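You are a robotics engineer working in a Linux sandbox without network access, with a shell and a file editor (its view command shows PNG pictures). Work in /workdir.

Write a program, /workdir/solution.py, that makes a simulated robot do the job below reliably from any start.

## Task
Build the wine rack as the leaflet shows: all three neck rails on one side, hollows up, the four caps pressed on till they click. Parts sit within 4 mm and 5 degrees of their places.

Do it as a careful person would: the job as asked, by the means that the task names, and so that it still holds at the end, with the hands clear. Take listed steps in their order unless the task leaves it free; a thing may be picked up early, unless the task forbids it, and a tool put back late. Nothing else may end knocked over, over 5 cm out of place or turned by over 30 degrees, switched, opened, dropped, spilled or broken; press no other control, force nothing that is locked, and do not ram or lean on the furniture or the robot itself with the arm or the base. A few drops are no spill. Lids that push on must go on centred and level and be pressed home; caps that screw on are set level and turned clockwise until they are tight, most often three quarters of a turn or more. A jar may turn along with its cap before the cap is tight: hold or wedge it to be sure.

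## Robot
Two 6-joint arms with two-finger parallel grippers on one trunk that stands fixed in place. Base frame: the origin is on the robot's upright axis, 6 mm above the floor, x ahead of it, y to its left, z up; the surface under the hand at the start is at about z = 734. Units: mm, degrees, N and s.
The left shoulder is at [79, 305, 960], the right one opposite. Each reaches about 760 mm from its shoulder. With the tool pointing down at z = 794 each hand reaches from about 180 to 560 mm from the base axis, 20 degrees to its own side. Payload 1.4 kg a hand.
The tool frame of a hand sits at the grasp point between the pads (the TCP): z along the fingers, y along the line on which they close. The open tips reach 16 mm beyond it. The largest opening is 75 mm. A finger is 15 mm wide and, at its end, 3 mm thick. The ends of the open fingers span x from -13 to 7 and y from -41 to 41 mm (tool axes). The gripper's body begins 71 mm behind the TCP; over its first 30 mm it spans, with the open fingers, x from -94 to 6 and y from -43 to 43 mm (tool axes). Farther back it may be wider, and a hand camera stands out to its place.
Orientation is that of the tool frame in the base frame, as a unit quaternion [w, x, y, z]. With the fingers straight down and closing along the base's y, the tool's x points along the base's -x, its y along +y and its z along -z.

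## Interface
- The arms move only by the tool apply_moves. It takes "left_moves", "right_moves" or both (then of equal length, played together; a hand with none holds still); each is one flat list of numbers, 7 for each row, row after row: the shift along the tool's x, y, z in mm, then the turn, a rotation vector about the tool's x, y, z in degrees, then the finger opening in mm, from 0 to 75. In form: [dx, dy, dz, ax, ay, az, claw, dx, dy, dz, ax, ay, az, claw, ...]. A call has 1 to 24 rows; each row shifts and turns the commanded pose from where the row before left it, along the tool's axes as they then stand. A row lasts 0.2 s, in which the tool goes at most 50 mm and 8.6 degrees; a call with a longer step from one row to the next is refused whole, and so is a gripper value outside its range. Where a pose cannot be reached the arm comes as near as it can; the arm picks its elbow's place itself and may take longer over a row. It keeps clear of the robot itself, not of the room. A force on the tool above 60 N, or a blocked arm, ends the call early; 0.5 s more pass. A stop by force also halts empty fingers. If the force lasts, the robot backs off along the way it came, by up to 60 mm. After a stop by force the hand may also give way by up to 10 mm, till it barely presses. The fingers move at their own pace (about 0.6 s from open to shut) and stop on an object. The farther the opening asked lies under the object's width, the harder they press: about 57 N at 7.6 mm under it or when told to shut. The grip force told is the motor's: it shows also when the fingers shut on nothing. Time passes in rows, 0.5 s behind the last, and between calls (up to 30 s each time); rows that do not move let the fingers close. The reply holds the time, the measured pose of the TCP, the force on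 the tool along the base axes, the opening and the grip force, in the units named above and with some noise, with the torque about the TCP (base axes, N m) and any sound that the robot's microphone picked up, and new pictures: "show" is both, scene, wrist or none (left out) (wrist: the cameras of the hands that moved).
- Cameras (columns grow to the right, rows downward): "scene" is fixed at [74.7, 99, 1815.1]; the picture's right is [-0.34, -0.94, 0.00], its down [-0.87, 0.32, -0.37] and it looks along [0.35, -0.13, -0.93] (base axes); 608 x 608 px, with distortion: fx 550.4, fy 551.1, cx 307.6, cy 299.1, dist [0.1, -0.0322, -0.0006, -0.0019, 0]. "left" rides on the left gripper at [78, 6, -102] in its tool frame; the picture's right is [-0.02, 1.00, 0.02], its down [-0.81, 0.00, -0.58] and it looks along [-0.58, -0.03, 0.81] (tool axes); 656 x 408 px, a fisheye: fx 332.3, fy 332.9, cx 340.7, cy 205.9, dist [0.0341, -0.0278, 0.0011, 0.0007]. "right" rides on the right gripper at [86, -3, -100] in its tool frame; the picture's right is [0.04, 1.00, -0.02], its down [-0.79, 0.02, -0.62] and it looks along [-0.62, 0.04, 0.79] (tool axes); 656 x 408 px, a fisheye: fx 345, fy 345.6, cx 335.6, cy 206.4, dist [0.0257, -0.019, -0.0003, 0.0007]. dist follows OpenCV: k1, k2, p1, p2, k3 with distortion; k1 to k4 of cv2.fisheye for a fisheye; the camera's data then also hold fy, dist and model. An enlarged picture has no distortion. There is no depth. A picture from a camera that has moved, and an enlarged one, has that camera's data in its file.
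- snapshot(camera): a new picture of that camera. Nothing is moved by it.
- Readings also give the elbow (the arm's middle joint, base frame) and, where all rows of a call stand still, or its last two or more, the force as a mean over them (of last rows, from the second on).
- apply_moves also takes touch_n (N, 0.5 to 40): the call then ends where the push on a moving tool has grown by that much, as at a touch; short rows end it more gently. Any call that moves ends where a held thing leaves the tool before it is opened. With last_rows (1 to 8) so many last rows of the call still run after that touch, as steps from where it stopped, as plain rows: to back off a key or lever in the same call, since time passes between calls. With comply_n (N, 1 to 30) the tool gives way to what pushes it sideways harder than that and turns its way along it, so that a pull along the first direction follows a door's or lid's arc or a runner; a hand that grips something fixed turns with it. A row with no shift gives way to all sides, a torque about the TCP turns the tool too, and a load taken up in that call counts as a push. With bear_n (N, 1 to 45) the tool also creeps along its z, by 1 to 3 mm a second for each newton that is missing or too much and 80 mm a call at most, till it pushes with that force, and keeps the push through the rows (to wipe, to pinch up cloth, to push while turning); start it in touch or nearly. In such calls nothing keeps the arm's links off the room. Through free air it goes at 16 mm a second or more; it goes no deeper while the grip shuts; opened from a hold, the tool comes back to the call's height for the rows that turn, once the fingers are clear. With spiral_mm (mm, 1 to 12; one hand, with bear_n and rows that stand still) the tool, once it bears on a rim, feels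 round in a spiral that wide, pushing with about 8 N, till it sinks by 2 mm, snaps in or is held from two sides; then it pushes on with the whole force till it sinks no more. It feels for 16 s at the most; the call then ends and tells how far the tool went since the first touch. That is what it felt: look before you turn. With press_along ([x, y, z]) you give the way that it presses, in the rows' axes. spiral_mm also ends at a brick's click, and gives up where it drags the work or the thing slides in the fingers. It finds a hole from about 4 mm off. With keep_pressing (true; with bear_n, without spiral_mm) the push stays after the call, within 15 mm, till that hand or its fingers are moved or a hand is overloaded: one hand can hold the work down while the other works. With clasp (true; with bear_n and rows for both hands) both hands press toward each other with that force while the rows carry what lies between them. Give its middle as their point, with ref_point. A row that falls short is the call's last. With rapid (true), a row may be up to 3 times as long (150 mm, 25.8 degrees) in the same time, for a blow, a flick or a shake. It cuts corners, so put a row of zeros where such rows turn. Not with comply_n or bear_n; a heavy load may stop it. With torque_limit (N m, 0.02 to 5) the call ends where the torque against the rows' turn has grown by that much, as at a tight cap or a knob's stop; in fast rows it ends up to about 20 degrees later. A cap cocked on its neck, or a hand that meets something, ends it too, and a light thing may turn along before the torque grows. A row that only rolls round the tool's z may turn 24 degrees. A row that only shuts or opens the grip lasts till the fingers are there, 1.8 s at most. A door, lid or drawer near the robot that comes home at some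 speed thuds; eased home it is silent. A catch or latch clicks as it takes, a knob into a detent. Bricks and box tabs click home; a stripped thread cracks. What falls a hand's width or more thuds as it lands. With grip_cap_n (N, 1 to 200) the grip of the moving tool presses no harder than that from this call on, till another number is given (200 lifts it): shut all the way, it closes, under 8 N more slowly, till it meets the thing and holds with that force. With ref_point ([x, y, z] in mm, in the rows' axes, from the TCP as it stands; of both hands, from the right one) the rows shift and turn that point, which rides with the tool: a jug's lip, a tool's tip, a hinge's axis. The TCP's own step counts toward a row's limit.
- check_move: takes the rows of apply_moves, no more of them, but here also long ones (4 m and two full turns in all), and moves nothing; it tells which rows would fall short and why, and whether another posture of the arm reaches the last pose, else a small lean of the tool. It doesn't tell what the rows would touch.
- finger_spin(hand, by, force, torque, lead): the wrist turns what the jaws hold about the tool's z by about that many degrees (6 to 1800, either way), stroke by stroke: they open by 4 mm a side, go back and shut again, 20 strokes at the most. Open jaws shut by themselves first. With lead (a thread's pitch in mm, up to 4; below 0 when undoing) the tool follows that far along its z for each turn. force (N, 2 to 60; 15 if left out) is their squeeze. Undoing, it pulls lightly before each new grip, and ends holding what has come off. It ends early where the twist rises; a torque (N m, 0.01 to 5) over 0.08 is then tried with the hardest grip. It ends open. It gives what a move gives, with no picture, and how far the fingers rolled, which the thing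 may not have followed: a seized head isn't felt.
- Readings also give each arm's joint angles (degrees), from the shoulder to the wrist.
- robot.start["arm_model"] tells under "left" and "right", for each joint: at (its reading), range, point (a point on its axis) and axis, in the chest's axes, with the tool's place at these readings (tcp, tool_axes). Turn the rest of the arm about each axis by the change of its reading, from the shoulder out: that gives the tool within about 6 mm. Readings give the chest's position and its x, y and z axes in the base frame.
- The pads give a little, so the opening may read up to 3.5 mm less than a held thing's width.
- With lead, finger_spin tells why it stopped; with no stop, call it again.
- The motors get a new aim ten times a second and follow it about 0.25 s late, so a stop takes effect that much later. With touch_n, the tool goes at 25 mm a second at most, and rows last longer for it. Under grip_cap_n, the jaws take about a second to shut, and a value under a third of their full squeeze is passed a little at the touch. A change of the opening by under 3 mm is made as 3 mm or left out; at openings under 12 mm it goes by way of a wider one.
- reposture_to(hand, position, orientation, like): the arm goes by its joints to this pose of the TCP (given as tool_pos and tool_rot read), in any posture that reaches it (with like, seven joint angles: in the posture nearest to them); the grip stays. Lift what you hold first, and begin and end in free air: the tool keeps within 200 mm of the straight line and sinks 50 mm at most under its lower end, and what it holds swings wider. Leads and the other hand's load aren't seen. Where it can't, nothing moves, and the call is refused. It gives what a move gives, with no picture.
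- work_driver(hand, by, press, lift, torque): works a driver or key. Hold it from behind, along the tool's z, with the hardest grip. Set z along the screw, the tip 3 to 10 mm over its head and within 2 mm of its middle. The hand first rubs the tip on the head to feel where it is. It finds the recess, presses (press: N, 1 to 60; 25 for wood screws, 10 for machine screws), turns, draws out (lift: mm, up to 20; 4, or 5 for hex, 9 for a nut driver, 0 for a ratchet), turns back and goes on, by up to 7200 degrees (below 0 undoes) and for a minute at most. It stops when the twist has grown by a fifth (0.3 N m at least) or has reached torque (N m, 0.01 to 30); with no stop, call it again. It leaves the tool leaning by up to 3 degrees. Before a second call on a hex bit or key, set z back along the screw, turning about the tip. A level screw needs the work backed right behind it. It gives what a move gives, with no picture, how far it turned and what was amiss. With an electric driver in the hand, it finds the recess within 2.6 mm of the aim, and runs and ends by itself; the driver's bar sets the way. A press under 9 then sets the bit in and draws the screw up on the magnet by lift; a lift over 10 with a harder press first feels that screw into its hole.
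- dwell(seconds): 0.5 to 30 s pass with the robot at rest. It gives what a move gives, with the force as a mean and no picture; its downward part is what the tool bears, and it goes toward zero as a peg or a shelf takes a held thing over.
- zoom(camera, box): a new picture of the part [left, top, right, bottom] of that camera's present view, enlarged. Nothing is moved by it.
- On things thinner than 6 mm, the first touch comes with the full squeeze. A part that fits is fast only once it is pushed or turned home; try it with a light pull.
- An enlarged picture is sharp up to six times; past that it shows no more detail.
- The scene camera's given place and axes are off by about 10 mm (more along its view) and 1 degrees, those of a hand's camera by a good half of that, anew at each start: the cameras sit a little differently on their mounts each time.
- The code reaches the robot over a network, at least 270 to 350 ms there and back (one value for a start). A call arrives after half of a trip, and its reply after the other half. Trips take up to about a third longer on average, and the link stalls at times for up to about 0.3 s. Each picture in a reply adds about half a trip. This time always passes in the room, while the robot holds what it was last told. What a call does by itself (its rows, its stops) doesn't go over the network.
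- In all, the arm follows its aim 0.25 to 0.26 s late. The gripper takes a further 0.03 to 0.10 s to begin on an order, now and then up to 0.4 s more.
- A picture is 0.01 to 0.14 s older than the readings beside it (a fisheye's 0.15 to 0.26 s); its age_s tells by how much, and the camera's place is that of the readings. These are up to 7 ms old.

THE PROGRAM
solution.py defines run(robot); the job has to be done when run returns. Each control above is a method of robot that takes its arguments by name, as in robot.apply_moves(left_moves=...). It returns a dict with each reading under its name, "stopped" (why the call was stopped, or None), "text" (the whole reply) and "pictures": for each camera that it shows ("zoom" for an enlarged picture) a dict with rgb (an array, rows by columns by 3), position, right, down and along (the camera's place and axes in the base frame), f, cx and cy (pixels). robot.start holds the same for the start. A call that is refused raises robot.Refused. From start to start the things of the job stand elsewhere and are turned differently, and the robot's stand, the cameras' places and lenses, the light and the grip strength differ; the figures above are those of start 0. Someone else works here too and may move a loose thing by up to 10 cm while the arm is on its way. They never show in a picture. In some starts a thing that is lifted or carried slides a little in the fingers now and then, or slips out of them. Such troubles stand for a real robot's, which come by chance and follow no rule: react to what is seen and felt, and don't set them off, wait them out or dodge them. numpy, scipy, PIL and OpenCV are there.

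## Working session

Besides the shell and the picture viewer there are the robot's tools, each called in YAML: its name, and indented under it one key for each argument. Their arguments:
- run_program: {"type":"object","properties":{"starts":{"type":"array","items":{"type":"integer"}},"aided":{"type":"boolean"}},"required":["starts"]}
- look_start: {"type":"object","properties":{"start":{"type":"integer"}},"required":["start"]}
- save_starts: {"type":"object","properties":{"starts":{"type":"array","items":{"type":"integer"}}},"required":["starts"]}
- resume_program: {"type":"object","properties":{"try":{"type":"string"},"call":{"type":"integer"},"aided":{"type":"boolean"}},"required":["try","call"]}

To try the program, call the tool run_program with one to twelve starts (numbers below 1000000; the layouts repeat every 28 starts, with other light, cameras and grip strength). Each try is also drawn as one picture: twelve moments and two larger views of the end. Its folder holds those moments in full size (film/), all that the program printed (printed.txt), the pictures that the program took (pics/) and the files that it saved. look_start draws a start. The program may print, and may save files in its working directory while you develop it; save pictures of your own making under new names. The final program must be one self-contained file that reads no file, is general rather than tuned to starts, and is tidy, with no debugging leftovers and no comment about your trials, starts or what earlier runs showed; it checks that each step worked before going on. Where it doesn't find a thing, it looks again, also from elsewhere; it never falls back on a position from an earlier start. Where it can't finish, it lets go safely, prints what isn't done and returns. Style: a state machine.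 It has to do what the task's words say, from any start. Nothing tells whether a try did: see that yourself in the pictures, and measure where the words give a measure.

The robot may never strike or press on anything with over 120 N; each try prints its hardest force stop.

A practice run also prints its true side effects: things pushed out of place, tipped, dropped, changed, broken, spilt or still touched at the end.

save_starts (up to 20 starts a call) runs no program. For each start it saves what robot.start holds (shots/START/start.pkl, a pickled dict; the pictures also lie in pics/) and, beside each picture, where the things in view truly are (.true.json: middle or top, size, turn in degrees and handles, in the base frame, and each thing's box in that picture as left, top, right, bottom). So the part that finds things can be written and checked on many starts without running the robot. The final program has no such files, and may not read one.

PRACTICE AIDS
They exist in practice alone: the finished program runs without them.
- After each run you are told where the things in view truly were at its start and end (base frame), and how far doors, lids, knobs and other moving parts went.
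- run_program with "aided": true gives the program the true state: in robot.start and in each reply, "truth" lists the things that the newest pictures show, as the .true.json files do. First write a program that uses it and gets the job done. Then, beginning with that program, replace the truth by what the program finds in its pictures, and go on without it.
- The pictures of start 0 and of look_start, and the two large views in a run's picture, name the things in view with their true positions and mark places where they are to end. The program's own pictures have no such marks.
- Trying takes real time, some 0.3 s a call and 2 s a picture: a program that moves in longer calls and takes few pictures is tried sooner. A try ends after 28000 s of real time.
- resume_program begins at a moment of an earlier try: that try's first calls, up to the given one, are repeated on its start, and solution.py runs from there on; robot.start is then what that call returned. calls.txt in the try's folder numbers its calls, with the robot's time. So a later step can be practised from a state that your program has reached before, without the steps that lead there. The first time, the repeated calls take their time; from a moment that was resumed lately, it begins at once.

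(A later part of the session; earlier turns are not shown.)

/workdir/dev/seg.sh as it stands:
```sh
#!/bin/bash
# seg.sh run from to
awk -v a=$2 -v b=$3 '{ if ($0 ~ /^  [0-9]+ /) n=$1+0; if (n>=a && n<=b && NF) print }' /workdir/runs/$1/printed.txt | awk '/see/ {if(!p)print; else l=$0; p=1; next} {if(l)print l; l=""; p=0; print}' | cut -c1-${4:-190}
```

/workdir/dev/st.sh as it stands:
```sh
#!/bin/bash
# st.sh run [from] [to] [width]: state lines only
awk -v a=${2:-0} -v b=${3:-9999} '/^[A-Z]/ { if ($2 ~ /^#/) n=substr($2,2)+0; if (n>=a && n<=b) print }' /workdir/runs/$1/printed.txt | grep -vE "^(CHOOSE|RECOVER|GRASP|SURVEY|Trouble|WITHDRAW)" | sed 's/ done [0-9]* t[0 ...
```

```bash
cd /workdir && bash dev/st.sh 046_start262 0 9999 150 | head -120
```

```text
PLAN #38 
REACH #38 right neck rail cost 13 tilt 40 lean 0 at [-100.9 0.0 19.8] from [406.7 340.5 732.8] to spot [508.4 -462.4 732.8]
TROUBLE something holds up the right hand ['reach', 'reach_for', 'travel', 'follow', 'check_free']
REACH #44 right neck rail cost 14 tilt 40 lean 0 at [-100.9 0.0 19.8] from [406.7 340.5 732.8] to spot [561.9 -473.5 732.8]
FIND_RACK #46 
CHECK #57 
PLAN #60 
REACH #60 right cap cost 18 tilt -10 lean 0 at [-0.3 -0.3 19.1] from [445.6 -357.1 733.0] to spot [465.9 -72.1 733.0]
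CARRY #73 
SET_DOWN #76 
RELEASE #79 
REACH #83 right cap cost 19 tilt -25 lean 0 at [1.0 -1.7 19.1] from [212.9 -400.9 733.8] to spot [518.4 -8.2 733.8]
CARRY #94 
SET_DOWN #98 
RELEASE #101 
REACH #105 left cap cost 1 tilt 20 lean 0 at [-4.7 1.7 19.6] from [518.9 -7.5 733.7] to spot [290.8 492.0 733.7]
CARRY #120 
SET_DOWN #124 
RELEASE #127 
REACH #131 left neck rail cost 3 tilt -5 lean 0 at [-3.9 0.0 23.5] from [404.3 348.9 733.8] to seat [397.4 77.7 751.9]
CARRY #141 
INSERT #144 
RELEASE #157 
REACH #162 left bottle rail cost 8 tilt 0 lean -8 at [-4.2 0.4 23.1] from [583.9 281.6 733.8] to spot [304.3 -87.6 733.8]
CARRY #179 
SET_DOWN #183 
RELEASE #186 
REACH #190 right bottle rail cost 2 tilt 0 lean 0 at [-4.2 0.0 23.1] from [303.0 -86.6 733.9] to seat [236.2 88.2 752.0]
CARRY #205 
INSERT #208 
TROUBLE the bottle rail does not go on ['insert']
CARRY #229 
INSERT #231 
RELEASE #243 
CHECK #248 
TROUBLE there is no place to look from ['check', 'overlook', 'lookout']
PLAN #250 
REACH #250 right lower upright cost 3 tilt 40 lean 0 at [-4.8 -1.8 92.1] from [336.3 -293.3 742.4] to seat [403.5 189.1 786.2]
CARRY #262 
INSERT #266 
RELEASE #273 
REACH #278 right lower upright cost 1 tilt 10 lean 0 at [-3.6 -3.0 94.8] from [351.4 -199.3 742.4] to seat [389.0 -35.9 786.2]
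CARRY #288 
INSERT #290 
RELEASE #299 
REACH #304 right lower upright cost 1 tilt 10 lean 0 at [-4.6 0.0 94.8] from [342.9 -347.9 742.4] to seat [228.5 -25.4 786.2]
CARRY #314 
INSERT #317 
RELEASE #323 
CHECK #328 
TROUBLE there is no place to look from ['check', 'overlook', 'lookout']
PLAN #330 
REACH #330 right lower upright cost 1 tilt 25 lean 0 at [-4.8 -1.7 93.5] from [333.1 -255.4 742.5] to seat [242.9 198.8 786.2]
CARRY #340 
INSERT #344 
RELEASE #352 
REACH #357 left neck rail cost 2 tilt 5 lean 0 at [-4.4 0.0 22.7] from [461.1 341.9 733.9] to seat [396.4 76.5 856.6]
CARRY #369 
INSERT #372 
RELEASE #382 
REACH #387 left bottle rail cost 1 tilt 5 lean 0 at [-4.4 0.0 22.7] from [361.4 364.5 733.9] to seat [235.4 86.6 856.6]
CARRY #396 
INSERT #399 
RELEASE #409 
REACH #414 right upper upright cost 1 tilt 20 lean 0 at [-5.0 0.0 93.9] from [387.9 -230.5 742.5] to seat [389.1 -36.1 890.7]
CARRY #426 
INSERT #429 
RELEASE #436 
REACH #441 right upper upright cost 1 tilt 15 lean 0 at [-4.8 0.0 94.3] from [384.3 -291.3 742.5] to seat [228.4 -25.4 890.8]
CARRY #451 
INSERT #454 
RELEASE #460 
CHECK #465 
TROUBLE there is no place to look from ['check', 'overlook', 'lookout']
PLAN #467 
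REACH #467 left upper upright cost 2 tilt 40 lean 0 at [-3.9 3.3 92.1] from [398.2 -182.5 742.5] to seat [403.3 188.9 890.8]
CARRY #484 
INSERT #487 
RELEASE #494 
REACH #499 right upper upright cost 2 tilt 35 lean 0 at [-4.8 1.8 92.6] from [400.8 -347.8 742.7] to seat [243.0 199.6 890.8]
CARRY #511 
INSERT #515 
RELEASE #521 
REACH #526 left neck rail cost 8 tilt -20 lean 0 at [-48.1 0.0 19.2] from [317.6 392.4 734.0] to seat [396.2 76.3 961.2]
CARRY #539 
INSERT #542 
RELEASE #552 
CHECK #557 
TROUBLE there is no place to look from ['check', 'overlook', 'lookout']
PLAN #559 
REACH #559 left bottle rail cost 3 tilt 15 lean 0 at [-4.8 0.0 21.9] from [528.1 289.9 734.0] to seat [235.7 87.1 961.2]
SEARCH #570 
PLAN #580 
REACH #580 left bottle rail cost 3 tilt 15 lean 0 at [-4.8 0.0 21.9] from [543.7 393.4 734.0] to seat [235.7 87.0 961.2]
SEARCH #584 
PLAN #590 
REACH #590 left bottle rail cost 3 tilt 15 lean 0 at [4.8 -0.0 21.9] from [525.3 296.1 734.0] to seat [235.7 87.1 961.2]
TROUBLE something holds up the left hand ['grasp', 'straddle', 'steer', 'check_free']
REACH #601 left bottle rail cost 4 tilt 20 lean 0 at [5.0 -0.0 21.5] from [524.7 293.6 734.0] to seat [235.6 87.1 961.2]
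TROUBLE something holds up the left hand ['grasp', 'straddle', 'steer', 'check_free']
REACH #608 left bottle rail cost 3 tilt 15 lean 0 at [4.8 -0.0 21.9] from [524.2 292.9 734.0] to seat [235.6 87.1 961.2]
TROUBLE something holds up the left hand ['grasp', 'straddle', 'steer', 'check_free']
REACH #614 left bottle rail cost 6 tilt 20 lean 0 at [5.0 -0.0 21.5] from [524.3 293.9 734.0] to seat [235.7 87.1 961.2]
TROUBLE something holds up the left hand ['grasp', 'straddle', 'steer', 'check_free']
REACH #620 left bottle rail cost 6 tilt 15 lean 0 at [4.8 -0.0 21.9] from [524.5 293.1 734.0] to seat [235.7 87.1 961.2]
CARRY #633 
TROUBLE the bottle rail or the rack does not show where it should ['carry']
CARRY #640 
SET_DOWN #643 
RELEASE #646 
FIND_RACK #650 
PLAN #664 
REACH #664 right cap cost 24 tilt 46 lean -20 at [8.2 -4.6 21.6] from [466.2 -72.4 734.0] to spot [250.4 345.2 734.0]
CARRY #679 
SET_DOWN #685 
RELEASE #688 
REACH #692 left bottle rail cost 6 tilt 30 lean 0 at [50.4 -0.0 19.4] from [443.7 441.3 733.9] to seat [359.1 -27.6 961.1]
CARRY #707 
TROUBLE the bottle rail or the rack does not show where it should ['carry']
CARRY #714 
```

```bash
cd /workdir && ls runs/046_start262 | grep -v '^ck' ; ls runs/046_start262/film
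```

```text
calls.txt
film
film.png
pics
printed.txt
rec.pkl
room.pkl
solution.py
00_0s.png
01_48s.png
02_89s.png
03_189s.png
04_334s.png
05_529s.png
06_728s.png
07_998s.png
08_1231s.png
09_1524s.png
10_1785s.png
11_2168s.png
```

View /workdir/runs/046_start262/film.png

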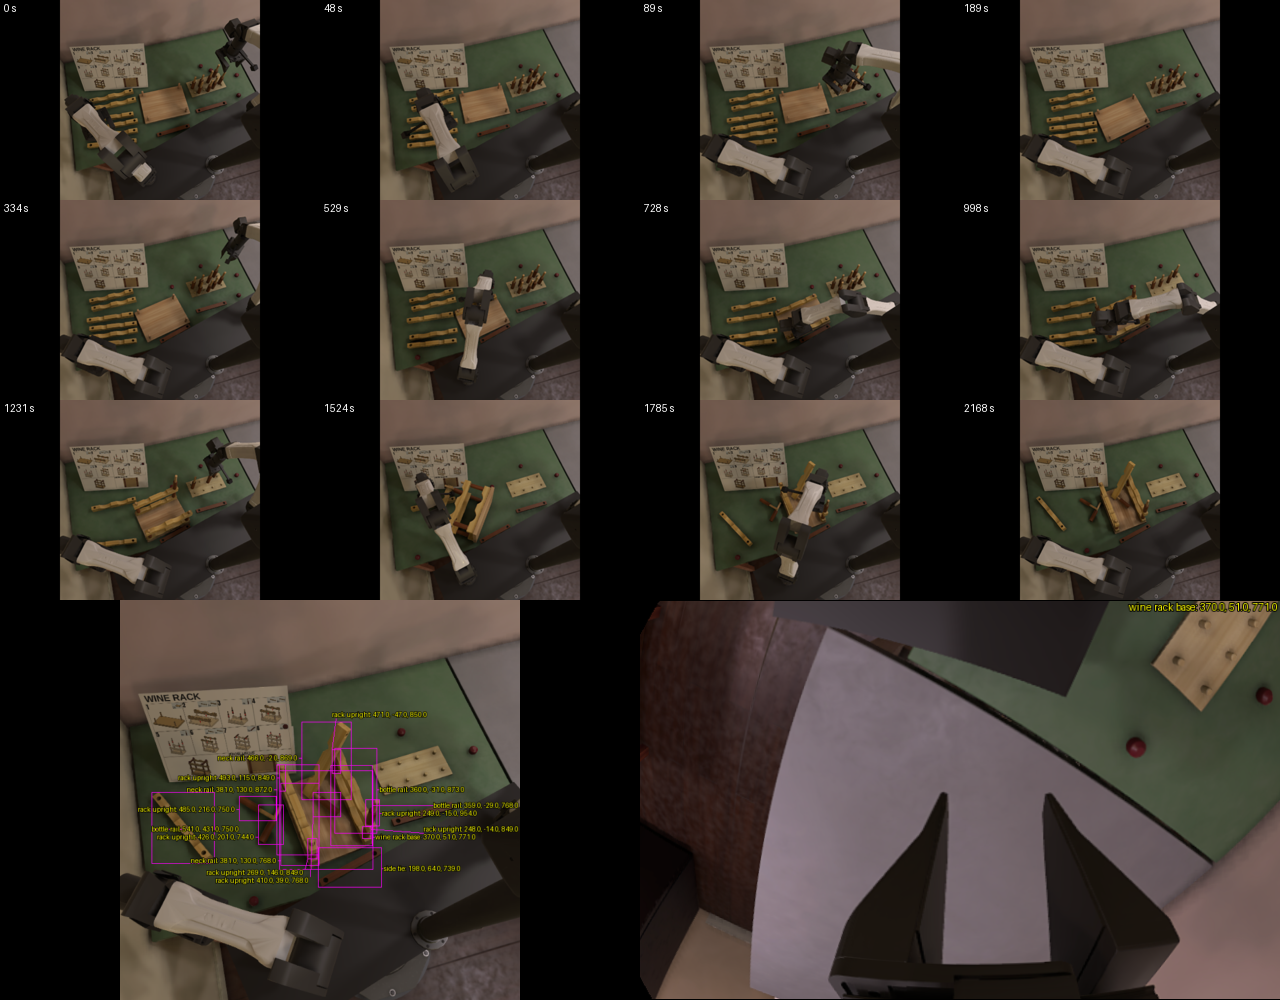

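```bash
cd /workdir && bash dev/seg.sh 046_start262 556 645 170 | head -150
```

```text
  556 l5 gap37.8 F[-2.8 1.2 -1.8] 
  557 l2 gap37.8 F[-2.1 0.8 -1.2] 
    see base(2342,0.97)[0.4 0.0 0.4 0.1 -0.0 0.1] neck rail(760,0.88)[0.6 0.1 -0.4 -0.0 -0.0 0.0] low: s16(75,0.28) s1.0054 D16=0.7
CHOOSE #557 done 13 t2125 
CHECK #557 done 13 t2125 
TROUBLE there is no place to look from ['check', 'overlook', 'lookout']
Trouble: there is no place to look from.
RECOVER #557 done 13 t2125 
  558 l3 gap37.8 F[4.0 -2.2 1.5] 
  559 r3 gap27.9 F[0.4 2.8 -2.3] 
CHOOSE #559 done 13 t2127 
PLAN #559 done 13 t2127 
CHOOSE #559 done 13 t2127 
REACH #559 done 13 t2128 left bottle rail cost 3 tilt 15 lean 0 at [-4.8 0.0 21.9] from [528.1 289.9 734.0] to seat [235.7 87.1 961.2]
  560 l16 gap36.3 F[7.3 -7.6 18.2] grip[145.2 -59.0 -268.5 19.8 35.1 -10.2] 
  561 l15 gap37.8 F[-1.0 -0.3 1.4] grip[-0.1 2.7 -51.1 0.2 0.1 -0.2] heard: thud 
  562 l2 gap37.8 F[-1.0 -0.2 0.9] grip[-0.2 2.7 -51.2 0.2 0.2 -0.2] 
    see base(0,0.80)[0.4 -0.3 0.3 0.0 -0.0 0.1] bottle rail(638,0.61)[1.0 0.2 0.3 0.0 -0.0 0.2] low: s1.0053
    see base(0,0.80)[0.1 0.2 0.5 0.1 -0.0 0.0] bottle rail(638,0.61)[1.0 0.3 0.3 0.1 0.0 0.2] low: s1.0054
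GRASP #562 done 13 t2155 
  563 l4 gap37.8 F[-5.4 0.1 0.8] grip[-0.2 -0.4 -34.7 0.1 0.3 0.1] 
  564 l5 gap37.8 F[-1.3 -0.3 1.7] grip[-2.0 0.2 -5.8 -0.3 -0.1 0.0] 
  565 l3 gap37.8 F[-1.7 -0.2 2.0] grip[-0.2 -0.2 -0.0 -0.1 -0.2 0.4] 
  566 l4 gap21.4 F[-0.6 -0.1 0.1] grip[-0.2 0.4 1.1 -0.1 -0.2 0.2] 
  567 l4 gap21.4 F[1.0 -0.4 -5.7] goal[-221.6 278.6 -219.1 0.4 0.4 168.7] 
  568 l2 gap21.4 F[0.2 -0.3 -5.1] goal[-222.0 278.6 -219.0 0.4 0.4 168.7] 
    see base(0,0.80)[0.3 0.2 -0.0 0.0 -0.0 -0.0] bottle rail(482,0.25)[-0.9 0.0 0.6 -0.0 0.1 0.5] low: b1(482,0.25) s1.0054
    see base(0,0.80)[0.1 -0.0 0.1 0.0 -0.0 0.0] bottle rail(510,0.28)[-4.5 -0.0 2.2 -0.7 0.5 0.5] low: b1(510,0.28) s1.0053
  569 l5 gap21.4 F[-1.0 -0.4 -2.2] goal[-222.2 280.4 -231.0 2.0 -1.0 168.7] 
  570 l4 gap38.4 F[2.9 -0.1 -1.7] goal[-221.5 278.6 -231.0 1.9 -0.5 168.7] 
CHOOSE #570 done 13 t2179 
SEARCH #570 done 13 t2179 
  571 l16 gap38.4 F[1.5 0.0 -0.6] 
  572 l15 gap38.4 F[5.1 0.8 -0.3] 
  573 l4 gap75.0 F[-1.0 -0.4 -0.4] 
  574 l2 gap75.0 F[-0.5 0.1 -0.4] 
    see base(609,0.24)[-0.1 -0.1 0.0 0.0 -0.0 0.1] low: b0(609,0.24) n3(219,0.28) l6(98,0.18) u9(67,0.29) s1.0053
  575 l12 gap75.0 F[7.5 -0.5 0.3] 
  576 l2 gap75.0 F[4.6 -0.1 0.1] 
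    see base(1335,0.17)[-0.2 -0.0 0.2 0.0 -0.0 -0.0] low: b0(1335,0.17) n3(398,0.27) n4(316,0.15) l6(65,0.18) u8(185,0.04) l11(146,0.21) s1.0054
  577 l19 gap75.0 F[2.5 -0.7 0.9] 
  578 l2 gap75.0 F[0.9 -0.7 0.9] 
    see base(1375,0.22)[0.3 0.6 -0.3 0.0 -0.1 -0.0] low: b0(1375,0.22) b1(145,0.17) n3(266,0.28) n4(108,0.09) b5(249,0.33) l6(96,0.21) l7(163,0.05) l11(107,0.25) s1.0054
  579 l16 gap75.0 F[-2.6 0.4 -0.6] 
  580 l2 gap75.0 F[-2.3 0.4 -0.7] 
    see base(633,0.32)[-0.2 0.6 -0.1 -0.0 -0.0 -0.1] low: b0(633,0.32) b1(150,0.24) n3(96,0.34) b5(205,0.25) l7(122,0.35) s1.0053
CHOOSE #580 done 13 t2262 
PLAN #580 done 13 t2262 
CHOOSE #580 done 13 t2262 
REACH #580 done 13 t2263 left bottle rail cost 3 tilt 15 lean 0 at [-4.8 0.0 21.9] from [543.7 393.4 734.0] to seat [235.7 87.0 961.2]
  581 l4 gap38.1 F[-2.9 0.4 -0.5] grip[21.3 9.2 -139.1 31.6 1.0 166.6] 
  582 l16 gap38.1 F[-7.8 -1.8 0.0] grip[12.7 40.0 -95.9 7.8 7.1 76.5] 
  583 l16 gap38.1 F[2.1 0.1 0.1] grip[0.3 1.7 -50.1 0.2 0.2 0.5] 
  584 l2 gap38.1 F[2.1 0.2 0.2] grip[0.3 1.7 -50.1 0.2 0.2 0.5] 
    see base(0,0.80)[0.2 -0.1 0.2 0.0 -0.0 0.0] bottle rail(640,0.51)[0.6 0.8 0.2 0.0 -0.0 0.3] low: s1.0053
    see base(0,0.80)[0.1 0.1 0.3 0.0 -0.0 0.0] bottle rail(640,0.51)[0.6 0.8 0.3 0.0 -0.0 0.3] low: s1.0053
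CHOOSE #584 done 13 t2277 
SEARCH #584 done 13 t2277 
  585 l12 gap38.1 F[0.1 -0.2 -0.4] 
  586 l4 gap75.0 F[-1.2 -0.6 -1.1] 
  587 l2 gap75.0 F[-1.1 -0.7 -0.9] 
    see base(0,0.80)[0.0 0.0 0.0 0.0 0.0 0.0] low: s1.0053
  588 l16 gap75.0 F[-1.9 -0.9 -0.7] 
  589 l16 gap75.0 F[4.6 0.7 0.4] 
  590 l2 gap75.0 F[4.3 0.2 0.6] 
    see base(809,0.28)[-0.2 0.9 0.5 0.0 0.0 -0.1] low: b0(809,0.28) b1(148,0.30) n3(79,0.25) b5(233,0.22) l7(129,0.09) l10(83,0.46) s1.0053
CHOOSE #590 done 13 t2307 
PLAN #590 done 13 t2307 
CHOOSE #590 done 13 t2307 
REACH #590 done 13 t2308 left bottle rail cost 3 tilt 15 lean 0 at [4.8 -0.0 21.9] from [525.3 296.1 734.0] to seat [235.7 87.1 961.2]
  591 l4 gap38.1 F[-3.4 -1.2 -0.2] grip[-107.6 68.1 -87.5 44.6 -2.1 140.8] 
  592 l20 gap38.1 F[5.3 1.6 0.3] grip[-58.8 12.3 -108.9 19.9 -1.1 80.1] 
  593 l19 gap38.1 F[-2.7 0.5 0.0] grip[0.5 1.5 -51.2 0.4 0.1 0.6] 
  594 l2 gap38.1 F[-3.1 0.8 0.2] grip[0.6 1.4 -51.3 0.4 0.1 0.6] 
    see base(0,0.80)[-0.5 0.4 0.2 0.0 -0.0 -0.1] bottle rail(619,0.64)[3.4 -0.0 0.1 -0.0 0.0 -0.4] low: s1.0054 D14=0.5
    see base(0,0.80)[-0.0 0.1 0.4 0.0 0.0 0.0] bottle rail(619,0.64)[3.5 -0.0 0.2 -0.0 -0.0 -0.4] low: s1.0053 D14=0.5
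GRASP #594 done 13 t2353 
  595 l4 gap37.8 F[-4.7 0.6 2.1] grip[-1.3 -0.8 -37.0 -0.0 -0.1 -0.1] 
  596 l6 gap37.8 F[0.4 0.5 3.8] grip[-4.1 -3.6 -5.0 0.7 -0.8 -0.6] 
  597 l3 gap37.8 F[-2.0 1.0 3.1] grip[-3.2 -3.3 -4.0 0.7 -0.6 -0.5] 
  598 l3 gap37.8 F[6.2 1.2 2.2] grip[-2.6 -2.7 -4.3 0.7 -0.2 -0.3] 
  599 l3 gap37.8 F[-1.3 2.3 2.0] grip[-2.7 -2.1 -4.2 0.5 -0.3 -0.3] 
TROUBLE something holds up the left hand ['grasp', 'straddle', 'steer', 'check_free']
Trouble: something holds up the left hand.
RECOVER #599 done 13 t2374 
  600 l6 gap38.1 F[-2.4 0.4 0.1] grip[-4.9 -2.8 -4.6 0.9 -0.7 -0.5] 
  601 r3 gap27.9 F[0.3 1.9 -2.1] 
CHOOSE #601 done 13 t2383 
REACH #601 done 13 t2385 left bottle rail cost 4 tilt 20 lean 0 at [5.0 -0.0 21.5] from [524.7 293.6 734.0] to seat [235.6 87.1 961.2]
  602 l8 gap38.1 F[5.6 -0.1 -1.5] grip[-2.1 0.6 -48.3 0.4 -0.1 0.1] 
  603 l2 gap38.1 F[4.7 0.0 -0.9] grip[-2.0 0.6 -48.4 0.4 -0.1 0.1] 
    see base(0,0.80)[-0.7 0.4 0.2 0.0 0.0 -0.0] bottle rail(610,0.62)[1.7 -0.5 0.0 -0.0 -0.0 -0.7] low: s1.0054 D14=0.5
    see base(0,0.80)[-0.5 0.0 0.4 -0.0 0.1 0.1] bottle rail(611,0.62)[1.8 -0.5 0.1 0.0 -0.1 -0.8] low: s1.0054 D14=0.5
GRASP #603 done 13 t2400 
  604 l3 gap38.1 F[-3.1 0.9 -0.0] grip[0.7 1.0 -51.3 -0.1 -0.1 -0.1] 
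  605 l4 gap38.1 F[-3.3 -2.2 13.6] grip[-0.6 1.5 -45.3 -0.3 0.2 0.6] 
  606 l3 gap38.1 F[-2.8 -3.3 25.9] grip[0.3 2.5 -42.3 -0.2 0.3 0.7] 
TROUBLE something holds up the left hand ['grasp', 'straddle', 'steer', 'check_free']
Trouble: something holds up the left hand.
RECOVER #606 done 13 t2413 
  607 l6 gap38.1 F[4.0 -2.1 6.5] grip[-0.4 1.9 -46.5 0.5 0.6 0.7] 
  608 r3 gap27.9 F[0.2 2.5 -2.1] 
CHOOSE #608 done 13 t2425 
REACH #608 done 13 t2426 left bottle rail cost 3 tilt 15 lean 0 at [4.8 -0.0 21.9] from [524.2 292.9 734.0] to seat [235.6 87.1 961.2]
  609 l6 gap38.1 F[-5.4 0.2 0.1] grip[-0.8 1.0 -50.2 0.3 -0.2 0.1] 
  610 l2 gap38.1 F[-4.3 0.0 0.0] grip[-0.6 1.0 -50.3 0.3 -0.2 0.1] 
    see base(0,0.80)[0.5 -0.3 -0.0 -0.0 0.0 0.1] bottle rail(636,0.64)[-1.7 -0.2 -0.1 0.0 -0.0 0.0] low: s1.0054 D14=0.5
    see base(0,0.80)[0.1 0.1 0.1 0.0 0.1 -0.0] bottle rail(635,0.64)[-1.8 -0.2 -0.2 -0.0 -0.1 0.0] low: s1.0054 D14=0.5
GRASP #610 done 13 t2436 
  611 l4 gap38.1 F[-5.6 -0.8 11.3] grip[0.6 1.7 -43.8 -0.1 0.8 0.5] 
  612 l3 gap38.1 F[-2.0 -1.2 20.7] grip[0.9 2.2 -41.7 -0.3 0.6 0.4] 
TROUBLE something holds up the left hand ['grasp', 'straddle', 'steer', 'check_free']
Trouble: something holds up the left hand.
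RECOVER #612 done 13 t2443 
  613 l5 gap37.8 F[4.7 -0.5 5.2] grip[0.8 1.8 -45.0 0.2 1.1 0.3] 
  614 r3 gap27.9 F[0.4 2.4 -2.2] 
CHOOSE #614 done 13 t2453 
REACH #614 done 13 t2454 left bottle rail cost 6 tilt 20 lean 0 at [5.0 -0.0 21.5] from [524.3 293.9 734.0] to seat [235.7 87.1 961.2]
  615 l6 gap38.1 F[1.4 -0.2 -0.3] grip[-0.3 2.0 -49.6 -0.0 0.1 0.2] 
  616 l2 gap38.1 F[3.0 -0.3 -0.7] grip[-0.4 2.0 -49.6 -0.0 0.1 0.2] 
    see base(0,0.80)[-0.3 0.2 0.1 0.0 -0.0 -0.0] bottle rail(598,0.64)[1.3 0.4 0.2 -0.0 0.0 -0.2] low: s1.0054 D14=0.5
    see base(0,0.80)[-0.0 0.1 0.2 0.0 -0.0 0.0] bottle rail(599,0.64)[1.4 0.4 0.3 -0.0 0.0 -0.2] low: s1.0054 D14=0.5
GRASP #616 done 13 t2465 
  617 l4 gap38.1 F[-5.0 -0.5 13.2] grip[-2.0 1.8 -44.0 -0.2 0.1 0.5] 
  618 l3 gap38.1 F[-1.8 -1.6 24.2] grip[-1.3 2.4 -41.7 -0.5 0.1 0.7] 
TROUBLE something holds up the left hand ['grasp', 'straddle', 'steer', 'check_free']
Trouble: something holds up the left hand.
RECOVER #618 done 13 t2473 
  619 l6 gap38.1 F[-1.0 -0.3 5.6] grip[-2.1 2.1 -45.2 0.2 0.2 0.7] 
  620 r3 gap27.9 F[0.5 2.5 -2.5] 
CHOOSE #620 done 13 t2485 
REACH #620 done 13 t2486 left bottle rail cost 6 tilt 15 lean 0 at [4.8 -0.0 21.9] from [524.5 293.1 734.0] to seat [235.7 87.1 961.2]
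  621 l6 gap38.1 F[-4.6 -0.2 0.5] grip[-0.7 1.1 -50.4 0.2 -0.1 -0.0] 
  622 l2 gap38.1 F[-3.4 0.0 0.3] grip[-0.6 1.1 -50.5 0.2 -0.1 -0.0] 
    see base(0,0.80)[0.4 -0.3 0.1 0.0 -0.0 0.1] bottle rail(637,0.66)[-1.6 -0.5 0.1 -0.0 0.0 0.2] low: s1.0054 D14=0.5
    see base(0,0.80)[-0.0 0.1 0.2 0.0 -0.0 0.0] bottle rail(637,0.66)[-1.6 -0.5 0.1 -0.0 -0.0 0.2] low: s1.0054 D14=0.5
GRASP #622 done 13 t2496 
  623 l4 gap38.1 F[-3.9 -0.2 1.8] grip[0.1 0.0 -35.4 -0.2 0.0 0.2] 
  624 l6 gap37.8 F[-3.2 0.1 2.8] grip[-2.2 -0.9 -6.0 0.5 -0.1 -0.1] 
  625 l3 gap37.8 F[-4.4 0.9 2.2] grip[-1.9 -0.8 -4.7 0.1 -0.1 -0.1] 
  626 l3 gap37.8 F[0.2 0.8 3.8] grip[-1.2 -1.7 -1.0 0.4 -0.3 -0.2] 
  627 l3 gap37.8 F[3.4 1.3 2.5] grip[-0.6 -1.5 0.9 0.4 -0.2 0.2] 
  628 l3 gap37.8 F[-2.1 0.9 2.0] grip[-0.7 -1.1 0.9 0.2 -0.1 0.2] 
  629 l3 gap37.8 F[0.8 1.7 1.3] grip[-0.7 -0.5 0.8 0.0 -0.2 -0.1] 
  630 l3 gap37.8 F[5.8 1.7 0.5] grip[-0.5 -0.4 0.5 0.1 -0.3 -0.2] 
  631 l4 gap21.4 F[4.4 1.1 0.3] grip[0.6 1.3 0.5 -0.1 -0.2 -0.0] 
  632 l4 gap21.4 F[4.3 0.3 -5.0] goal[224.8 -272.0 -218.5 0.2 -0.7 171.8] 
  633 l2 gap21.4 F[4.7 0.1 -4.0] goal[224.9 -271.8 -218.6 0.0 -0.9 171.8] 
    see base(0,0.80)[-0.2 -0.2 -0.2 -0.0 -0.0 0.1] bottle rail(522,0.57)[2.7 -0.0 -0.3 -0.0 -0.1 -0.4] low: s1.0054 D14=0.5
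    see base(0,0.80)[-0.2 -0.0 -0.0 -0.0 0.0 0.0] bottle rail(523,0.57)[2.9 0.0 -0.1 0.0 -0.1 -0.4] low: s1.0054 D14=0.5
```

```bash
cd /workdir && cat src/80_job.py
```

```text
# ---------------------------------------------------------------- the job

# Poses from which the left hand overlooks the table: x, y, z, yaw, tilt.
SURVEY = [(260, 330, 985, 0, 0), (250, 360, 985, 60, 0), (350, 350, 980, 70, 0), (400, 340, 970, 0, 3),
          (420, 150, 980, -25, 12), (280, 130, 985, -20, 0), (340, 150, 980, -90, 0), (300, 340, 980, -80, 0)]
LOOKOUTS = {side: [tool_pose(*np.multiply(pose, (1, sign, 1, sign, 1))) for pose in SURVEY]
            for side, sign in SIDES.items()}
MAX_SURVEYS = 3
MAX_TROUBLES = 12       # since the last part went in
HARDEST_PRESS, LONGEST_LAG = 48, 95
NUDGES = (.3, -2.2, 2.8)    # of the aim at a peg after so many misses: toward the camera, which tells depth least well


class Job:
    """The state machine. Each state is a method that does its step, checks it and gives the next state."""

    def __init__(self, robot):
        self.world = World(read_poses(robot.start))
        self.arms = Arms(robot, self.world)
        self.steps = leaflet()
        self.seats = sum(self.steps, [])
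        self.planner = self.base = self.errand = None
        self.last_seen, self.troubles = [], 0
        self.sorted = self.planned = self.rack_astray = False

    def run(self, state):
        while state:
            try:
                state = state()
            except (Trouble, self.arms.robot.Refused, LookupError, ValueError) as trouble:
                print(f'Trouble: {trouble}.')
                self.troubles += 1
                if not self.planner:
                    state = self.survey if self.troubles < MAX_SURVEYS else self.report
                elif self.troubles < MAX_TROUBLES + 4:
                    state = self.recover
                else:
                    state = self.give_up if self.troubles < MAX_TROUBLES + 8 else self.report

    # ------------------------------------------------------------ helpers

    def view(self, side):
        view = self.arms.view(side)
        self.world.prepare(view)
        return view

    def look(self, side, part, wary=False):
        """Takes a picture and fits the world to it. Tells whether the part shows where it should.

        A rail that sits askew in the fingers would jam on its pegs, so a wary look asks more of one.
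        """
        view = self.view(side)
        rack_in_view = self.world.agreement(view)[self.base][0] > 150
        agreement = self.world.track(view, [self.base, part] if rack_in_view else [part])
        if rack_in_view:
            self.rack_astray = agreement[self.base][1] < .5
        return agreement[part][1] > (.7 if wary and part.kind in RAILS else .45 if part.holder == side else .55)

    def overlook(self, target):
        """Takes an empty hand to where it sees this point. Tells which hand."""
        side, pose = self.planner.lookout(target)
        self.park(OTHER[side])
        self.travel(side, pose)
        self.arms.set_fingers(75, side)
        return side

    def confirm(self, side, part):
        """Tells whether a part shows where it should, from here or else from another place."""
        return self.look(side, part) or self.look(self.overlook(self.world.top(part)), part)

    def travel(self, side, goal, held=None):
        self.arms.follow(side, self.planner.way(side, goal, self.arms.gap(side), held))

    def park(self, side):
        if miss(self.world.readings[side], PARKED[side]) > 20:
            self.travel(side, self.world.hand_frame(side, PARKED[side])[0])

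    def reach_for(self, side, part, grip, shut=False):
        """Brings the hand before a part. Tells whether that is still there."""
        if shut:
            self.park(side)     # it may still straddle a peg
        self.arms.set_fingers(0 if shut else opening_for(part.kind, self.world.scale), side)
        self.travel(side, backed_off(self.world.pose(part) @ grip, 50, part.kind in BY_PEG))
        return self.look(side, part)

    def straddle(self, side, part, grip):
        """Brings the fingers to either side of a part. Leaning ones close in early, to stay off the table."""
        def before(distance):
            return backed_off(self.world.pose(part) @ grip, distance, part.kind in BY_PEG or distance < 10)

        arms, lean = self.arms, lean_of(grip)
        arms.steer(side, before(50), 4)
        arms.steer(side, before(36), 2)
        if (lean > 1 or part.kind == 'cap') and not self.look(side, part):
            raise Trouble(f'the {part.kind} does not show between the fingers')
        if lean > 1:
            arms.steer(side, before(30), 1.5)
            arms.steer(side, before(17), 2)
        arms.steer(side, before(5), 2)
        if lean > 1:
            _, width, _, top = np.multiply(HOLDS[part.kind], self.world.scale)
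            arms.set_fingers(min(arms.opening[side], width + 4 + top * lean / 100), side)
        arms.steer(side, before(0))
        if norm((self.world.hand(side) - before(0))[:3, 3]) > 6:
            raise Trouble(f'the fingers do not get to the {part.kind}')

    def goal(self):
        """The pose in which the errand leaves its part."""
        errand = self.errand
        return (self.planner.seat_pose(errand.seat) if errand.spot is None else errand.spot) @ errand.turn

    def over_goal(self, height):
        """The pose of the hand that holds the part so high over its goal."""
        return shift(z=height) @ self.goal() @ self.world.grip(self.errand.part)

    def height(self):
        return self.world.pose(self.errand.part)[2, 3] - self.goal()[2, 3]

    def holding(self):
        return self.arms.gap(self.errand.side) > .7 * HOLDS[self.errand.part.kind][1]

    def forget(self, part):
        """Has a part that is not where it should be searched for."""
        self.last_seen.append(self.world.pose(part)[:2, 3])
        self.world.parts.remove(part)
        self.planned = False
        self.troubles += 1
        return self.choose

    def lose(self, part):
        self.arms.set_fingers(opening_for(part.kind, self.world.scale), self.errand.side)
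        return self.forget(part)

    # ------------------------------------------------------------ states

    def survey(self):
        """Pictures the table from above with each hand in turn; after a failure, from somewhat other places."""
        arms, views = self.arms, []
        world = self.world = arms.world = World(read_poses(arms.reply))
        arms.swing('right', PARKED['right'])
        for side, sign in SIDES.items():
            for pose in LOOKOUTS[side]:
                arms.swing(side, shift(*self.troubles * np.array([8, -12 * sign, -12])) @ pose)
                views.append(arms.view(side))
            for pose in (LOOKOUTS[side][0], PARKED[side]):
                arms.swing(side, pose)
        calibrate_cameras(world, views)
        self.base = find_base(world, views)
        if not self.base:
            raise Trouble('the base does not show')
        find_parts(world, views)
        for view in views:
            world.observe(view)     # which places the views well enough for the less clear parts
        self.planner = Planner(world, find_parts(world, views), self.steps)
        for side, reading in read_poses(arms.reply).items():
            world.moved(side, reading)
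        return self.choose

    def plan(self):
        if not self.sorted:
            sort_uprights(self.world)
        if not any(seat.part for seat in self.seats):
            self.planner.plan_slide()
        self.sorted = self.planned = True
        return self.choose

    def choose(self):
        planner, self.errand = self.planner, None
        if not planner.open_seats() or self.troubles >= MAX_TROUBLES:
            return self.finish
        if self.rack_astray:
            return self.find_rack
        if any(part.doubt >= 1 for part in self.world.parts):
            return self.check
        if lacking(self.world, KIT):
            return self.search
        self.last_seen = []
        upset = [part for part in self.world.loose() if part.kind in FALLEN or lies_aslant(part.anchor)]
        self.errand = next(filter(None, map(planner.clear_away, upset)), None)
        if self.errand:
            return self.reach
        if not self.planned:
            return self.plan
        if planner.slide and not planner.slide.blockers:
            return self.slide_base
        self.errand = planner.clear_away(planner.slide.blockers[0]) if planner.slide else planner.next_errand()
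        return self.reach if self.errand else self.make_room

    def make_room(self):
        """No part that is due can be fetched: one of them gets a closer look, and a neighbour is moved away."""
        world, planner, kinds = self.world, self.planner, [seat.kind for seat in self.planner.open_seats()]
        due = [part for part in world.loose() if proper(part.kind) in kinds]
        part = world.random.choice(planner.slide.blockers if planner.slide else due)
        part.doubt = 1
        self.errand = next(filter(None, map(planner.clear_away, planner.neighbours(part))), None)
        if not self.errand:
            raise Trouble(f'the {part.kind} cannot be fetched')
        self.troubles += 1
        return self.reach

    def check(self):
        """Takes a close look at the loose part that is most in doubt."""
        part = max(self.world.parts, key=lambda part: part.doubt)
        self.troubles += .5
        part.doubt = 0
        shows = self.confirm(self.overlook(self.world.top(part)), part)
        part.doubt = 0
        return self.choose if shows else self.forget(part)

    def slide_base(self):
        arms, world, base, slide = self.arms, self.world, self.base, self.planner.slide
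        self.park('right')
        for side in SIDES:
            if not self.reach_for(side, base, slide.grips[side]) or miss(world.pose(base), slide.sweep[0]) > 25:
                raise Trouble('the base is not where it was')
            self.straddle(side, base, slide.grips[side])
        arms.set_fingers(0, *SIDES)
        if min(map(arms.gap, SIDES)) < PEG_RADIUS:
            raise Trouble('the fingers missed a peg of the base')
        poses = np.array(between(world.pose(base), flat(slide.sweep[-1], world.table), 8))
        arms.send({side: arms.reading_at(side, poses @ slide.grips[side]) for side in SIDES})
        arms.relax(*SIDES)
        arms.set_fingers(opening_for('base', world.scale), *SIDES)
        world.lay(base, poses[-1], 6 * ON_TABLE)
        self.planner.slide = None
        for side in SIDES:
            arms.move(side, shift(z=50) @ world.hand(side))
            self.look(side, base)
        self.park('right')
        return self.choose

    def reach(self):
        side, part = self.errand.side, self.errand.part
        planned, raking = self.world.pose(part), self.errand.stroke is not None
        self.park(OTHER[side])
        shows = self.reach_for(side, part, self.errand.grip, raking)
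        if not shows or norm((self.world.pose(part) - planned)[:3, 3]) > 12:
            return self.lose(part)
        return self.choose if self.rack_astray else self.rake if raking else self.grasp

    def rake(self):
        side, part, hook = self.errand.side, self.errand.part, self.errand.grip
        self.straddle(side, part, hook)
        self.arms.move(side, shift(*self.errand.stroke) @ self.world.pose(part) @ hook, 4)
        self.world.lay(part, self.goal(), 6 * ON_TABLE)
        return self.withdraw

    def grasp(self):
        arms, world, side, part, grip = self.arms, self.world, self.errand.side, self.errand.part, self.errand.grip
        self.straddle(side, part, grip)
        arms.set_fingers(0, side)
        if not self.holding():
            raise Trouble(f'the fingers missed the {part.kind}')
        down = world.hand(side)
        world.attach(part, side, inv(squared(part.kind, inv(world.pose(part)) @ down)))
        world.loosen(part, np.array([1, .3, 1, .5, 1, .5]) + lean_of(grip) / 10, down)
        arms.move(side, shift(z=HOVER) @ down, 6)
        if not self.look(side, part):
            arms.move(side, down, 3)
            return self.lose(part)
        if part.kind in BY_PEG:
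            arms.move(side, shift(z=40) @ down, 6)
        return self.carry

    def carry(self):
        errand = self.errand
        goal = self.over_goal(self.planner.seat_lift(errand.seat) if errand.spot is None else HOVER)
        if errand.part.kind in RAILS:
            goal = self.planner.raised(errand.side, goal, errand.part)
        self.travel(errand.side, goal, errand.part)
        shows = self.look(errand.side, errand.part, wary=errand.part.troubles < 2)
        if errand.spot is not None:
            return self.set_down
        if not shows or self.rack_astray:
            raise Trouble(f'the {errand.part.kind} or the rack does not show where it should')
        return self.insert

    def set_down(self):
        for height in (6, 3, -1.5):
            self.arms.move(self.errand.side, self.over_goal(height), 3)
        return self.stand_up if self.errand.turn[2, 2] < .99 else self.release

    def stand_up(self):
        """Lets go of a part that had fallen over. A bar settles as the finger is drawn from under it."""
        arms, world, side, part = self.arms, self.world, self.errand.side, self.errand.part
        shape = SHAPES[part.kind]
        arms.move(side, self.over_goal(-4), 3)
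        world.lay(part, flat(world.pose(part) @ scaled(shape.pose, world.scale), world.table), 4 * ON_TABLE)
        part.kind = shape.before
        arms.set_fingers(arms.gap(side) + 12, side)
        arms.move(side, shift(*-24 * unit(world.hand(side)[:2, 2])) @ world.hand(side), 3)
        return self.withdraw

    def insert(self):
        arms, world, side, part, seat = self.arms, self.world, self.errand.side, self.errand.part, self.errand.seat
        top = seat.depth * world.scale
        arms.steer(side, self.over_goal(top + 7), 3)
        arms.steer(side, self.over_goal(top + 3), 1.5)
        if not self.look(side, part) or self.rack_astray:
            raise Trouble(f'the {seat.kind} does not show over its place')
        nudge = shift(*NUDGES[self.errand.misses % len(NUDGES)] * unit(world.hand(side)[:2, 0]))
        arms.steer(side, nudge @ self.over_goal(top + 2))
        start, above, arms.clicked = world.pose(part), arms.command[side], False
        lag = inv(world.readings[side]) @ above
        for height in np.linspace(top - 7, -2, round(top / 12) + (seat.kind != 'cap')):
            goal = arms.reading_at(side, nudge @ self.over_goal(height)) @ lag
            arms.send({side: between(arms.command[side], goal, 3)})
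            if arms.clicked:
                break
            limit, strayed = min(height + 8, top - 3), norm((world.pose(part) - start)[:2, 3]) > 5.5
            stuck = self.height() > limit and (arms.force(side)[2] > 7 or seat.kind == 'cap')
            if stuck and not strayed:
                arms.relax(side)    # which lets a part slide off the peg's chamfer
            if strayed or stuck and self.height() > limit:
                self.errand.misses += 1
                arms.send({side: between(arms.command[side], above, 3)})
                raise Trouble(f'the {seat.kind} does not go on')
        return self.press if seat.kind == 'cap' else self.release

    def press(self):
        arms, side = self.arms, self.errand.side
        eased = shift(z=-np.clip(self.height(), 0, 3)) @ arms.command[side]
        for _ in range(16):
            strained = arms.force(side)[2] > HARDEST_PRESS or arms.lag(side) > LONGEST_LAG
            if arms.clicked or strained or self.height() < -25:
                break
            arms.bear_down(side, 4)
        arms.send({side: between(arms.command[side], eased, 5)})
        if not arms.clicked:
            self.troubles += 1
            raise Trouble('the cap did not click')
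        return self.release

    def release(self):
        arms, world, side, part, seat = self.arms, self.world, self.errand.side, self.errand.part, self.errand.seat
        seated = self.errand.spot is None
        if seated and not arms.clicked:
            if not self.look(side, part) or miss(world.pose(part), self.goal()) > 11:
                raise Trouble(f'the {part.kind} is not in its place')
        arms.relax(side)
        arms.set_fingers(max(arms.gap(side) + 8, opening_for(part.kind, world.scale)), side)
        arms.clicked = False
        if seated:
            world.attach(part, self.base, seat.anchor @ self.errand.turn)
            world.loosen(part, (.3, .3, 1, .2, .2, .1))
            seat.part = part
        else:
            world.lay(part, flat(world.pose(part), world.table), 2 * ON_TABLE)
            if self.planner.slide and part in self.planner.slide.blockers:
                self.planner.slide.blockers.remove(part)
        return self.withdraw

    def withdraw(self):
        side, part, seated = self.errand.side, self.errand.part, self.errand.spot is None
        distance = 30 if part.kind in RAILS else 22
        self.arms.move(side, backed_off(self.world.hand(side), distance, seated or part.kind in BY_PEG))
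        if not self.confirm(side, part):
            self.errand.seat.part = None
            return self.lose(part)
        part.detours += not seated
        self.troubles = 0 if seated else self.troubles + (part.detours > 3)
        return self.choose

    def recover(self):
        """Stops all pushing. A part that is still held is tried again, and now and then put down to be taken anew."""
        arms, world, errand = self.arms, self.world, self.errand
        arms.relax(*SIDES)
        if not errand:
            for side in SIDES:
                if arms.opening[side] == 0:
                    arms.set_fingers(opening_for('base', world.scale), side)
                    self.rack_astray = True
            self.planned = False
            return self.choose
        side, part = errand.side, errand.part
        part.troubles += 1
        if arms.opening[side] > 0 and part.holder != side:
            return self.choose
        if part.holder != side or not self.holding():
            return self.lose(part)
        if arms.clicked:
            return self.release
        if errand.spot is None and norm((world.pose(part) - self.goal())[:2, 3]) < 25:
            for _ in range(3):
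                rise = self.planner.seat_lift(errand.seat) - self.height()
                if rise > 4:
                    arms.move(side, shift(z=rise) @ world.hand(side), 4)
        shows = self.look(side, part, wary=True) and not self.rack_astray
        if not shows or part.troubles % 3 == 0 or self.troubles >= MAX_TROUBLES:
            self.errand = self.planner.detour(part, errand.seat) or errand
        return self.carry

    def find_rack(self):
        """Looks at the rack from new places till it has shown twice where it is thought to be."""
        world, base, sightings = self.world, self.base, 0
        for _ in range(6):
            before = world.pose(base)
            view = self.view(self.overlook(carry(before, (0, 0, BOARD + RAIL))))
            sightings = (sightings + 1) * (world.track(view, [base])[base][1] > .6)
            if sightings == 2:
                self.rack_astray = self.planned = False
                return self.choose
            if not sightings:
                empty = copy.copy(world)
                empty.parts = world.loose()
                pose = guess_base(empty, view)[1]
                world.lay(base, pose @ turn('z', 180 * (pose[:3, 0] @ before[:3, 0] < 0)), 8 * ON_TABLE)
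                if world.observe(view)[base][1] < .5:
                    world.lay(base, flat(before, world.table), 8 * ON_TABLE)
        raise Trouble('the rack is not to be seen')

    def search(self):
        """Looks for lacking parts wherever bare table hasn't shown yet, at first where they were or their like is."""
        world, room, views = self.world, self.planner.room, []
        points = np.dstack([MAP, np.full(MAP.shape[:2], world.table + 10)])
        likely = (room.rim > 0) & (room.tall > 0) & (MAP[..., 0] > 150) & (world.distance(points, world.resting()) > 10)
        hints = self.last_seen or places_of(world, [kind for kind in KIT if lacking(world, (kind,))])
        for radius in np.geomspace(20, 300, 10):
            cover = cover_map(world, views, 4) if views else np.nan
            weight = likely * np.where(room.holder > 0, np.nan_to_num(cover, nan=.1), .02)
            weight *= 1e-9 + sum(np.exp(-norm(MAP - place) / radius) for place in hints)
            target = world.random.choice(points.reshape(-1, 3), p=weight.ravel() / weight.sum())
            try:
                views.append(self.view(self.overlook(target)))
            except Trouble:
                self.arms.relax(*SIDES)
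                continue
            world.track(views[-1], [])
            if any(part.doubt >= 1 for part in world.parts):
                return self.check
            if len(views) > 1:
                find_parts(world, views, room)
            if not lacking(world, KIT):
                return self.choose
        self.troubles += MAX_TROUBLES // 2
        raise Trouble('a part is not to be seen')

    def finish(self):
        for side in SIDES:
            self.park(side)
        return self.report

    def give_up(self):
        """Lowers whatever is still held till it rests on something, and lets go of it."""
        arms, world = self.arms, self.world
        arms.relax(*SIDES)
        for side in SIDES:
            if arms.opening[side] == 0:
                while arms.lag(side) < FREE_LAG and world.hand(side)[2, 3] > world.table + 18:
                    arms.move(side, shift(z=-6) @ world.hand(side))
                arms.set_fingers(arms.gap(side) + 16, side)
                arms.move(side, shift(z=60) @ world.hand(side))
        return self.finish

    def report(self):
        empty = Counter(seat.kind for seat in self.seats if not seat.part)
        listing = ', '.join(f'{n} x {kind}' for kind, n in empty.items())
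        print(f'Not fitted: {listing}.' if empty else 'The rack is built.')


def run(robot):
    job = Job(robot)
    job.run(job.survey)
```

```bash
cd /workdir && cat src/70_arms.py
```

```text
# ---------------------------------------------------------------- driving the arms

JOINT_GIVE = np.array([.2, .21, .27, 3.5, 3.5, 3.5])    # degrees for each N m
FREE_LAG, BLOCKED_LAG = 7, 13       # how far a hand trails its command: in free air at most, held up at least


class Trouble(Exception):
    """A step did not go as planned."""


def miss(a, b):
    """How far two poses are apart: mm, with a degree counting as two."""
    return norm(untwist(inv(a) @ b) * (1, 1, 1, 2, 2, 2))


class Arms:
    """Sends rows to the robot, and keeps track of what each hand was told and what it reads."""

    def __init__(self, robot, world):
        self.robot, self.world, self.reply = robot, world, robot.start
        self.command = dict(world.readings)
        self.opening = {side: 75. for side in SIDES}
        self.clicked = False

    def gap(self, side):
        return self.reply[side + '_finger_gap']

    def force(self, side):
        return np.array(self.reply.get(side + '_mean force', self.reply[side + '_force']))

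    def lag(self, side):
        return miss(self.command[side], self.world.readings[side])

    def check_free(self, side):
        if self.lag(side) > BLOCKED_LAG:
            raise Trouble(f'something holds up the {side} hand')

    def send(self, paths, rest=2, **options):
        """Leads the command of each given hand through its poses, one to a row."""
        rows = {}
        for side, poses in paths.items():
            poses = [self.command[side], *poses]
            steps = [untwist(inv(a) @ b) for a, b in zip(poses, poses[1:])] + [np.zeros(6)] * rest
            rows[side] = np.c_[steps, np.full(len(steps), self.opening[side])]
            self.command[side] = poses[-1]
        for chunk in np.array_split(np.arange(len(steps)), -(-len(steps) // 24)):
            self.reply = self.robot.apply_moves(
                **{side + '_moves': rows[side][chunk].ravel().tolist() for side in rows}, **options)
            for side, reading in read_poses(self.reply).items():
                self.world.moved(side, reading)
            self.clicked |= 'snap' in self.reply['text']
            why = self.reply['stopped'] or ('out of reach' in self.reply['text'] and 'a pose was out of reach')
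            if why:
                self.command.update({side: self.world.readings[side] for side in paths})
                raise Trouble(why)

    def reading_at(self, side, poses):
        """What a tool reads when it truly is at these poses."""
        q = self.world.joints(side, poses)
        if not np.isfinite(q).all():
            raise Trouble('a pose is out of reach')
        return links_at(side, q)[6]

    def follow(self, side, postures):
        """Takes the joints through these postures, halting briefly at each."""
        rows = []
        for a, b in zip(postures, postures[1:]):
            n = int(max(np.abs(b - a) @ JOINT_TRAVEL / 32, np.abs(b - a).sum() / 8)) + 2
            rows += [*np.linspace(a, b, n + 1)[1:], b]
        poses = links_at(side, np.array(rows))[6]
        if self.lag(side) > FREE_LAG:       # a stop has left the command elsewhere
            self.command[side] = self.world.readings[side]
        self.send({side: [*between(self.command[side], poses[0], 40), *poses[1:]]})
        self.check_free(side)

    def swing(self, side, reading):
        """Takes the joints straight to where the tool reads so, high over the table."""
        self.follow(side, joints_for(side, np.array([self.command[side], reading])))

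    def move(self, side, goal, step=10, share=1.):
        """Moves a hand's command by a share of what is left to the goal, in rows of this step."""
        left = untwist(inv(self.world.readings[side]) @ self.reading_at(side, goal))
        self.send({side: between(self.command[side], self.command[side] @ twist(share * left), step)})

    def steer(self, side, goal, tolerance=1.2):
        """Moves through free air again and again, as the joints' friction leaves each move a little off."""
        for share in (1, 1, .7, .7, .7):
            if miss(self.world.hand(side), goal) > tolerance:
                self.move(side, goal, share=share)
                self.check_free(side)

    def bear_down(self, side, newtons):
        """Adds to a hand's push, straight down: each joint is aimed ahead by as much as it will give."""
        links = self.world.links(side, joints_for(side, self.world.readings[side]))
        levers = (inv(adjoint(shift(*links[6][:3, 3]))) @ joint_screws(links))[2] / RAD / 1000
        aim = links_at(side, joints_for(side, self.command[side]) - JOINT_GIVE * levers * newtons)[6]
        self.send({side: between(self.command[side], aim, 3)}, rest=3)

    def relax(self, *sides):
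        """Tells the hands to stay where they are, so that they stop pushing."""
        for side in sides:
            self.send({side: between(self.command[side], self.world.readings[side], 5)})

    def set_fingers(self, opening, *sides):
        if any(abs(self.opening[side] - opening) > 1 for side in sides):
            self.opening.update(dict.fromkeys(sides, float(opening)))
            self.send({side: [] for side in sides}, rest=4)

    def view(self, side):
        """What the hand's camera shows, once the arm is at rest."""
        self.send({side: []}, show='wrist')
        return View(side, self.reply['pictures'][side], self.reply)
```

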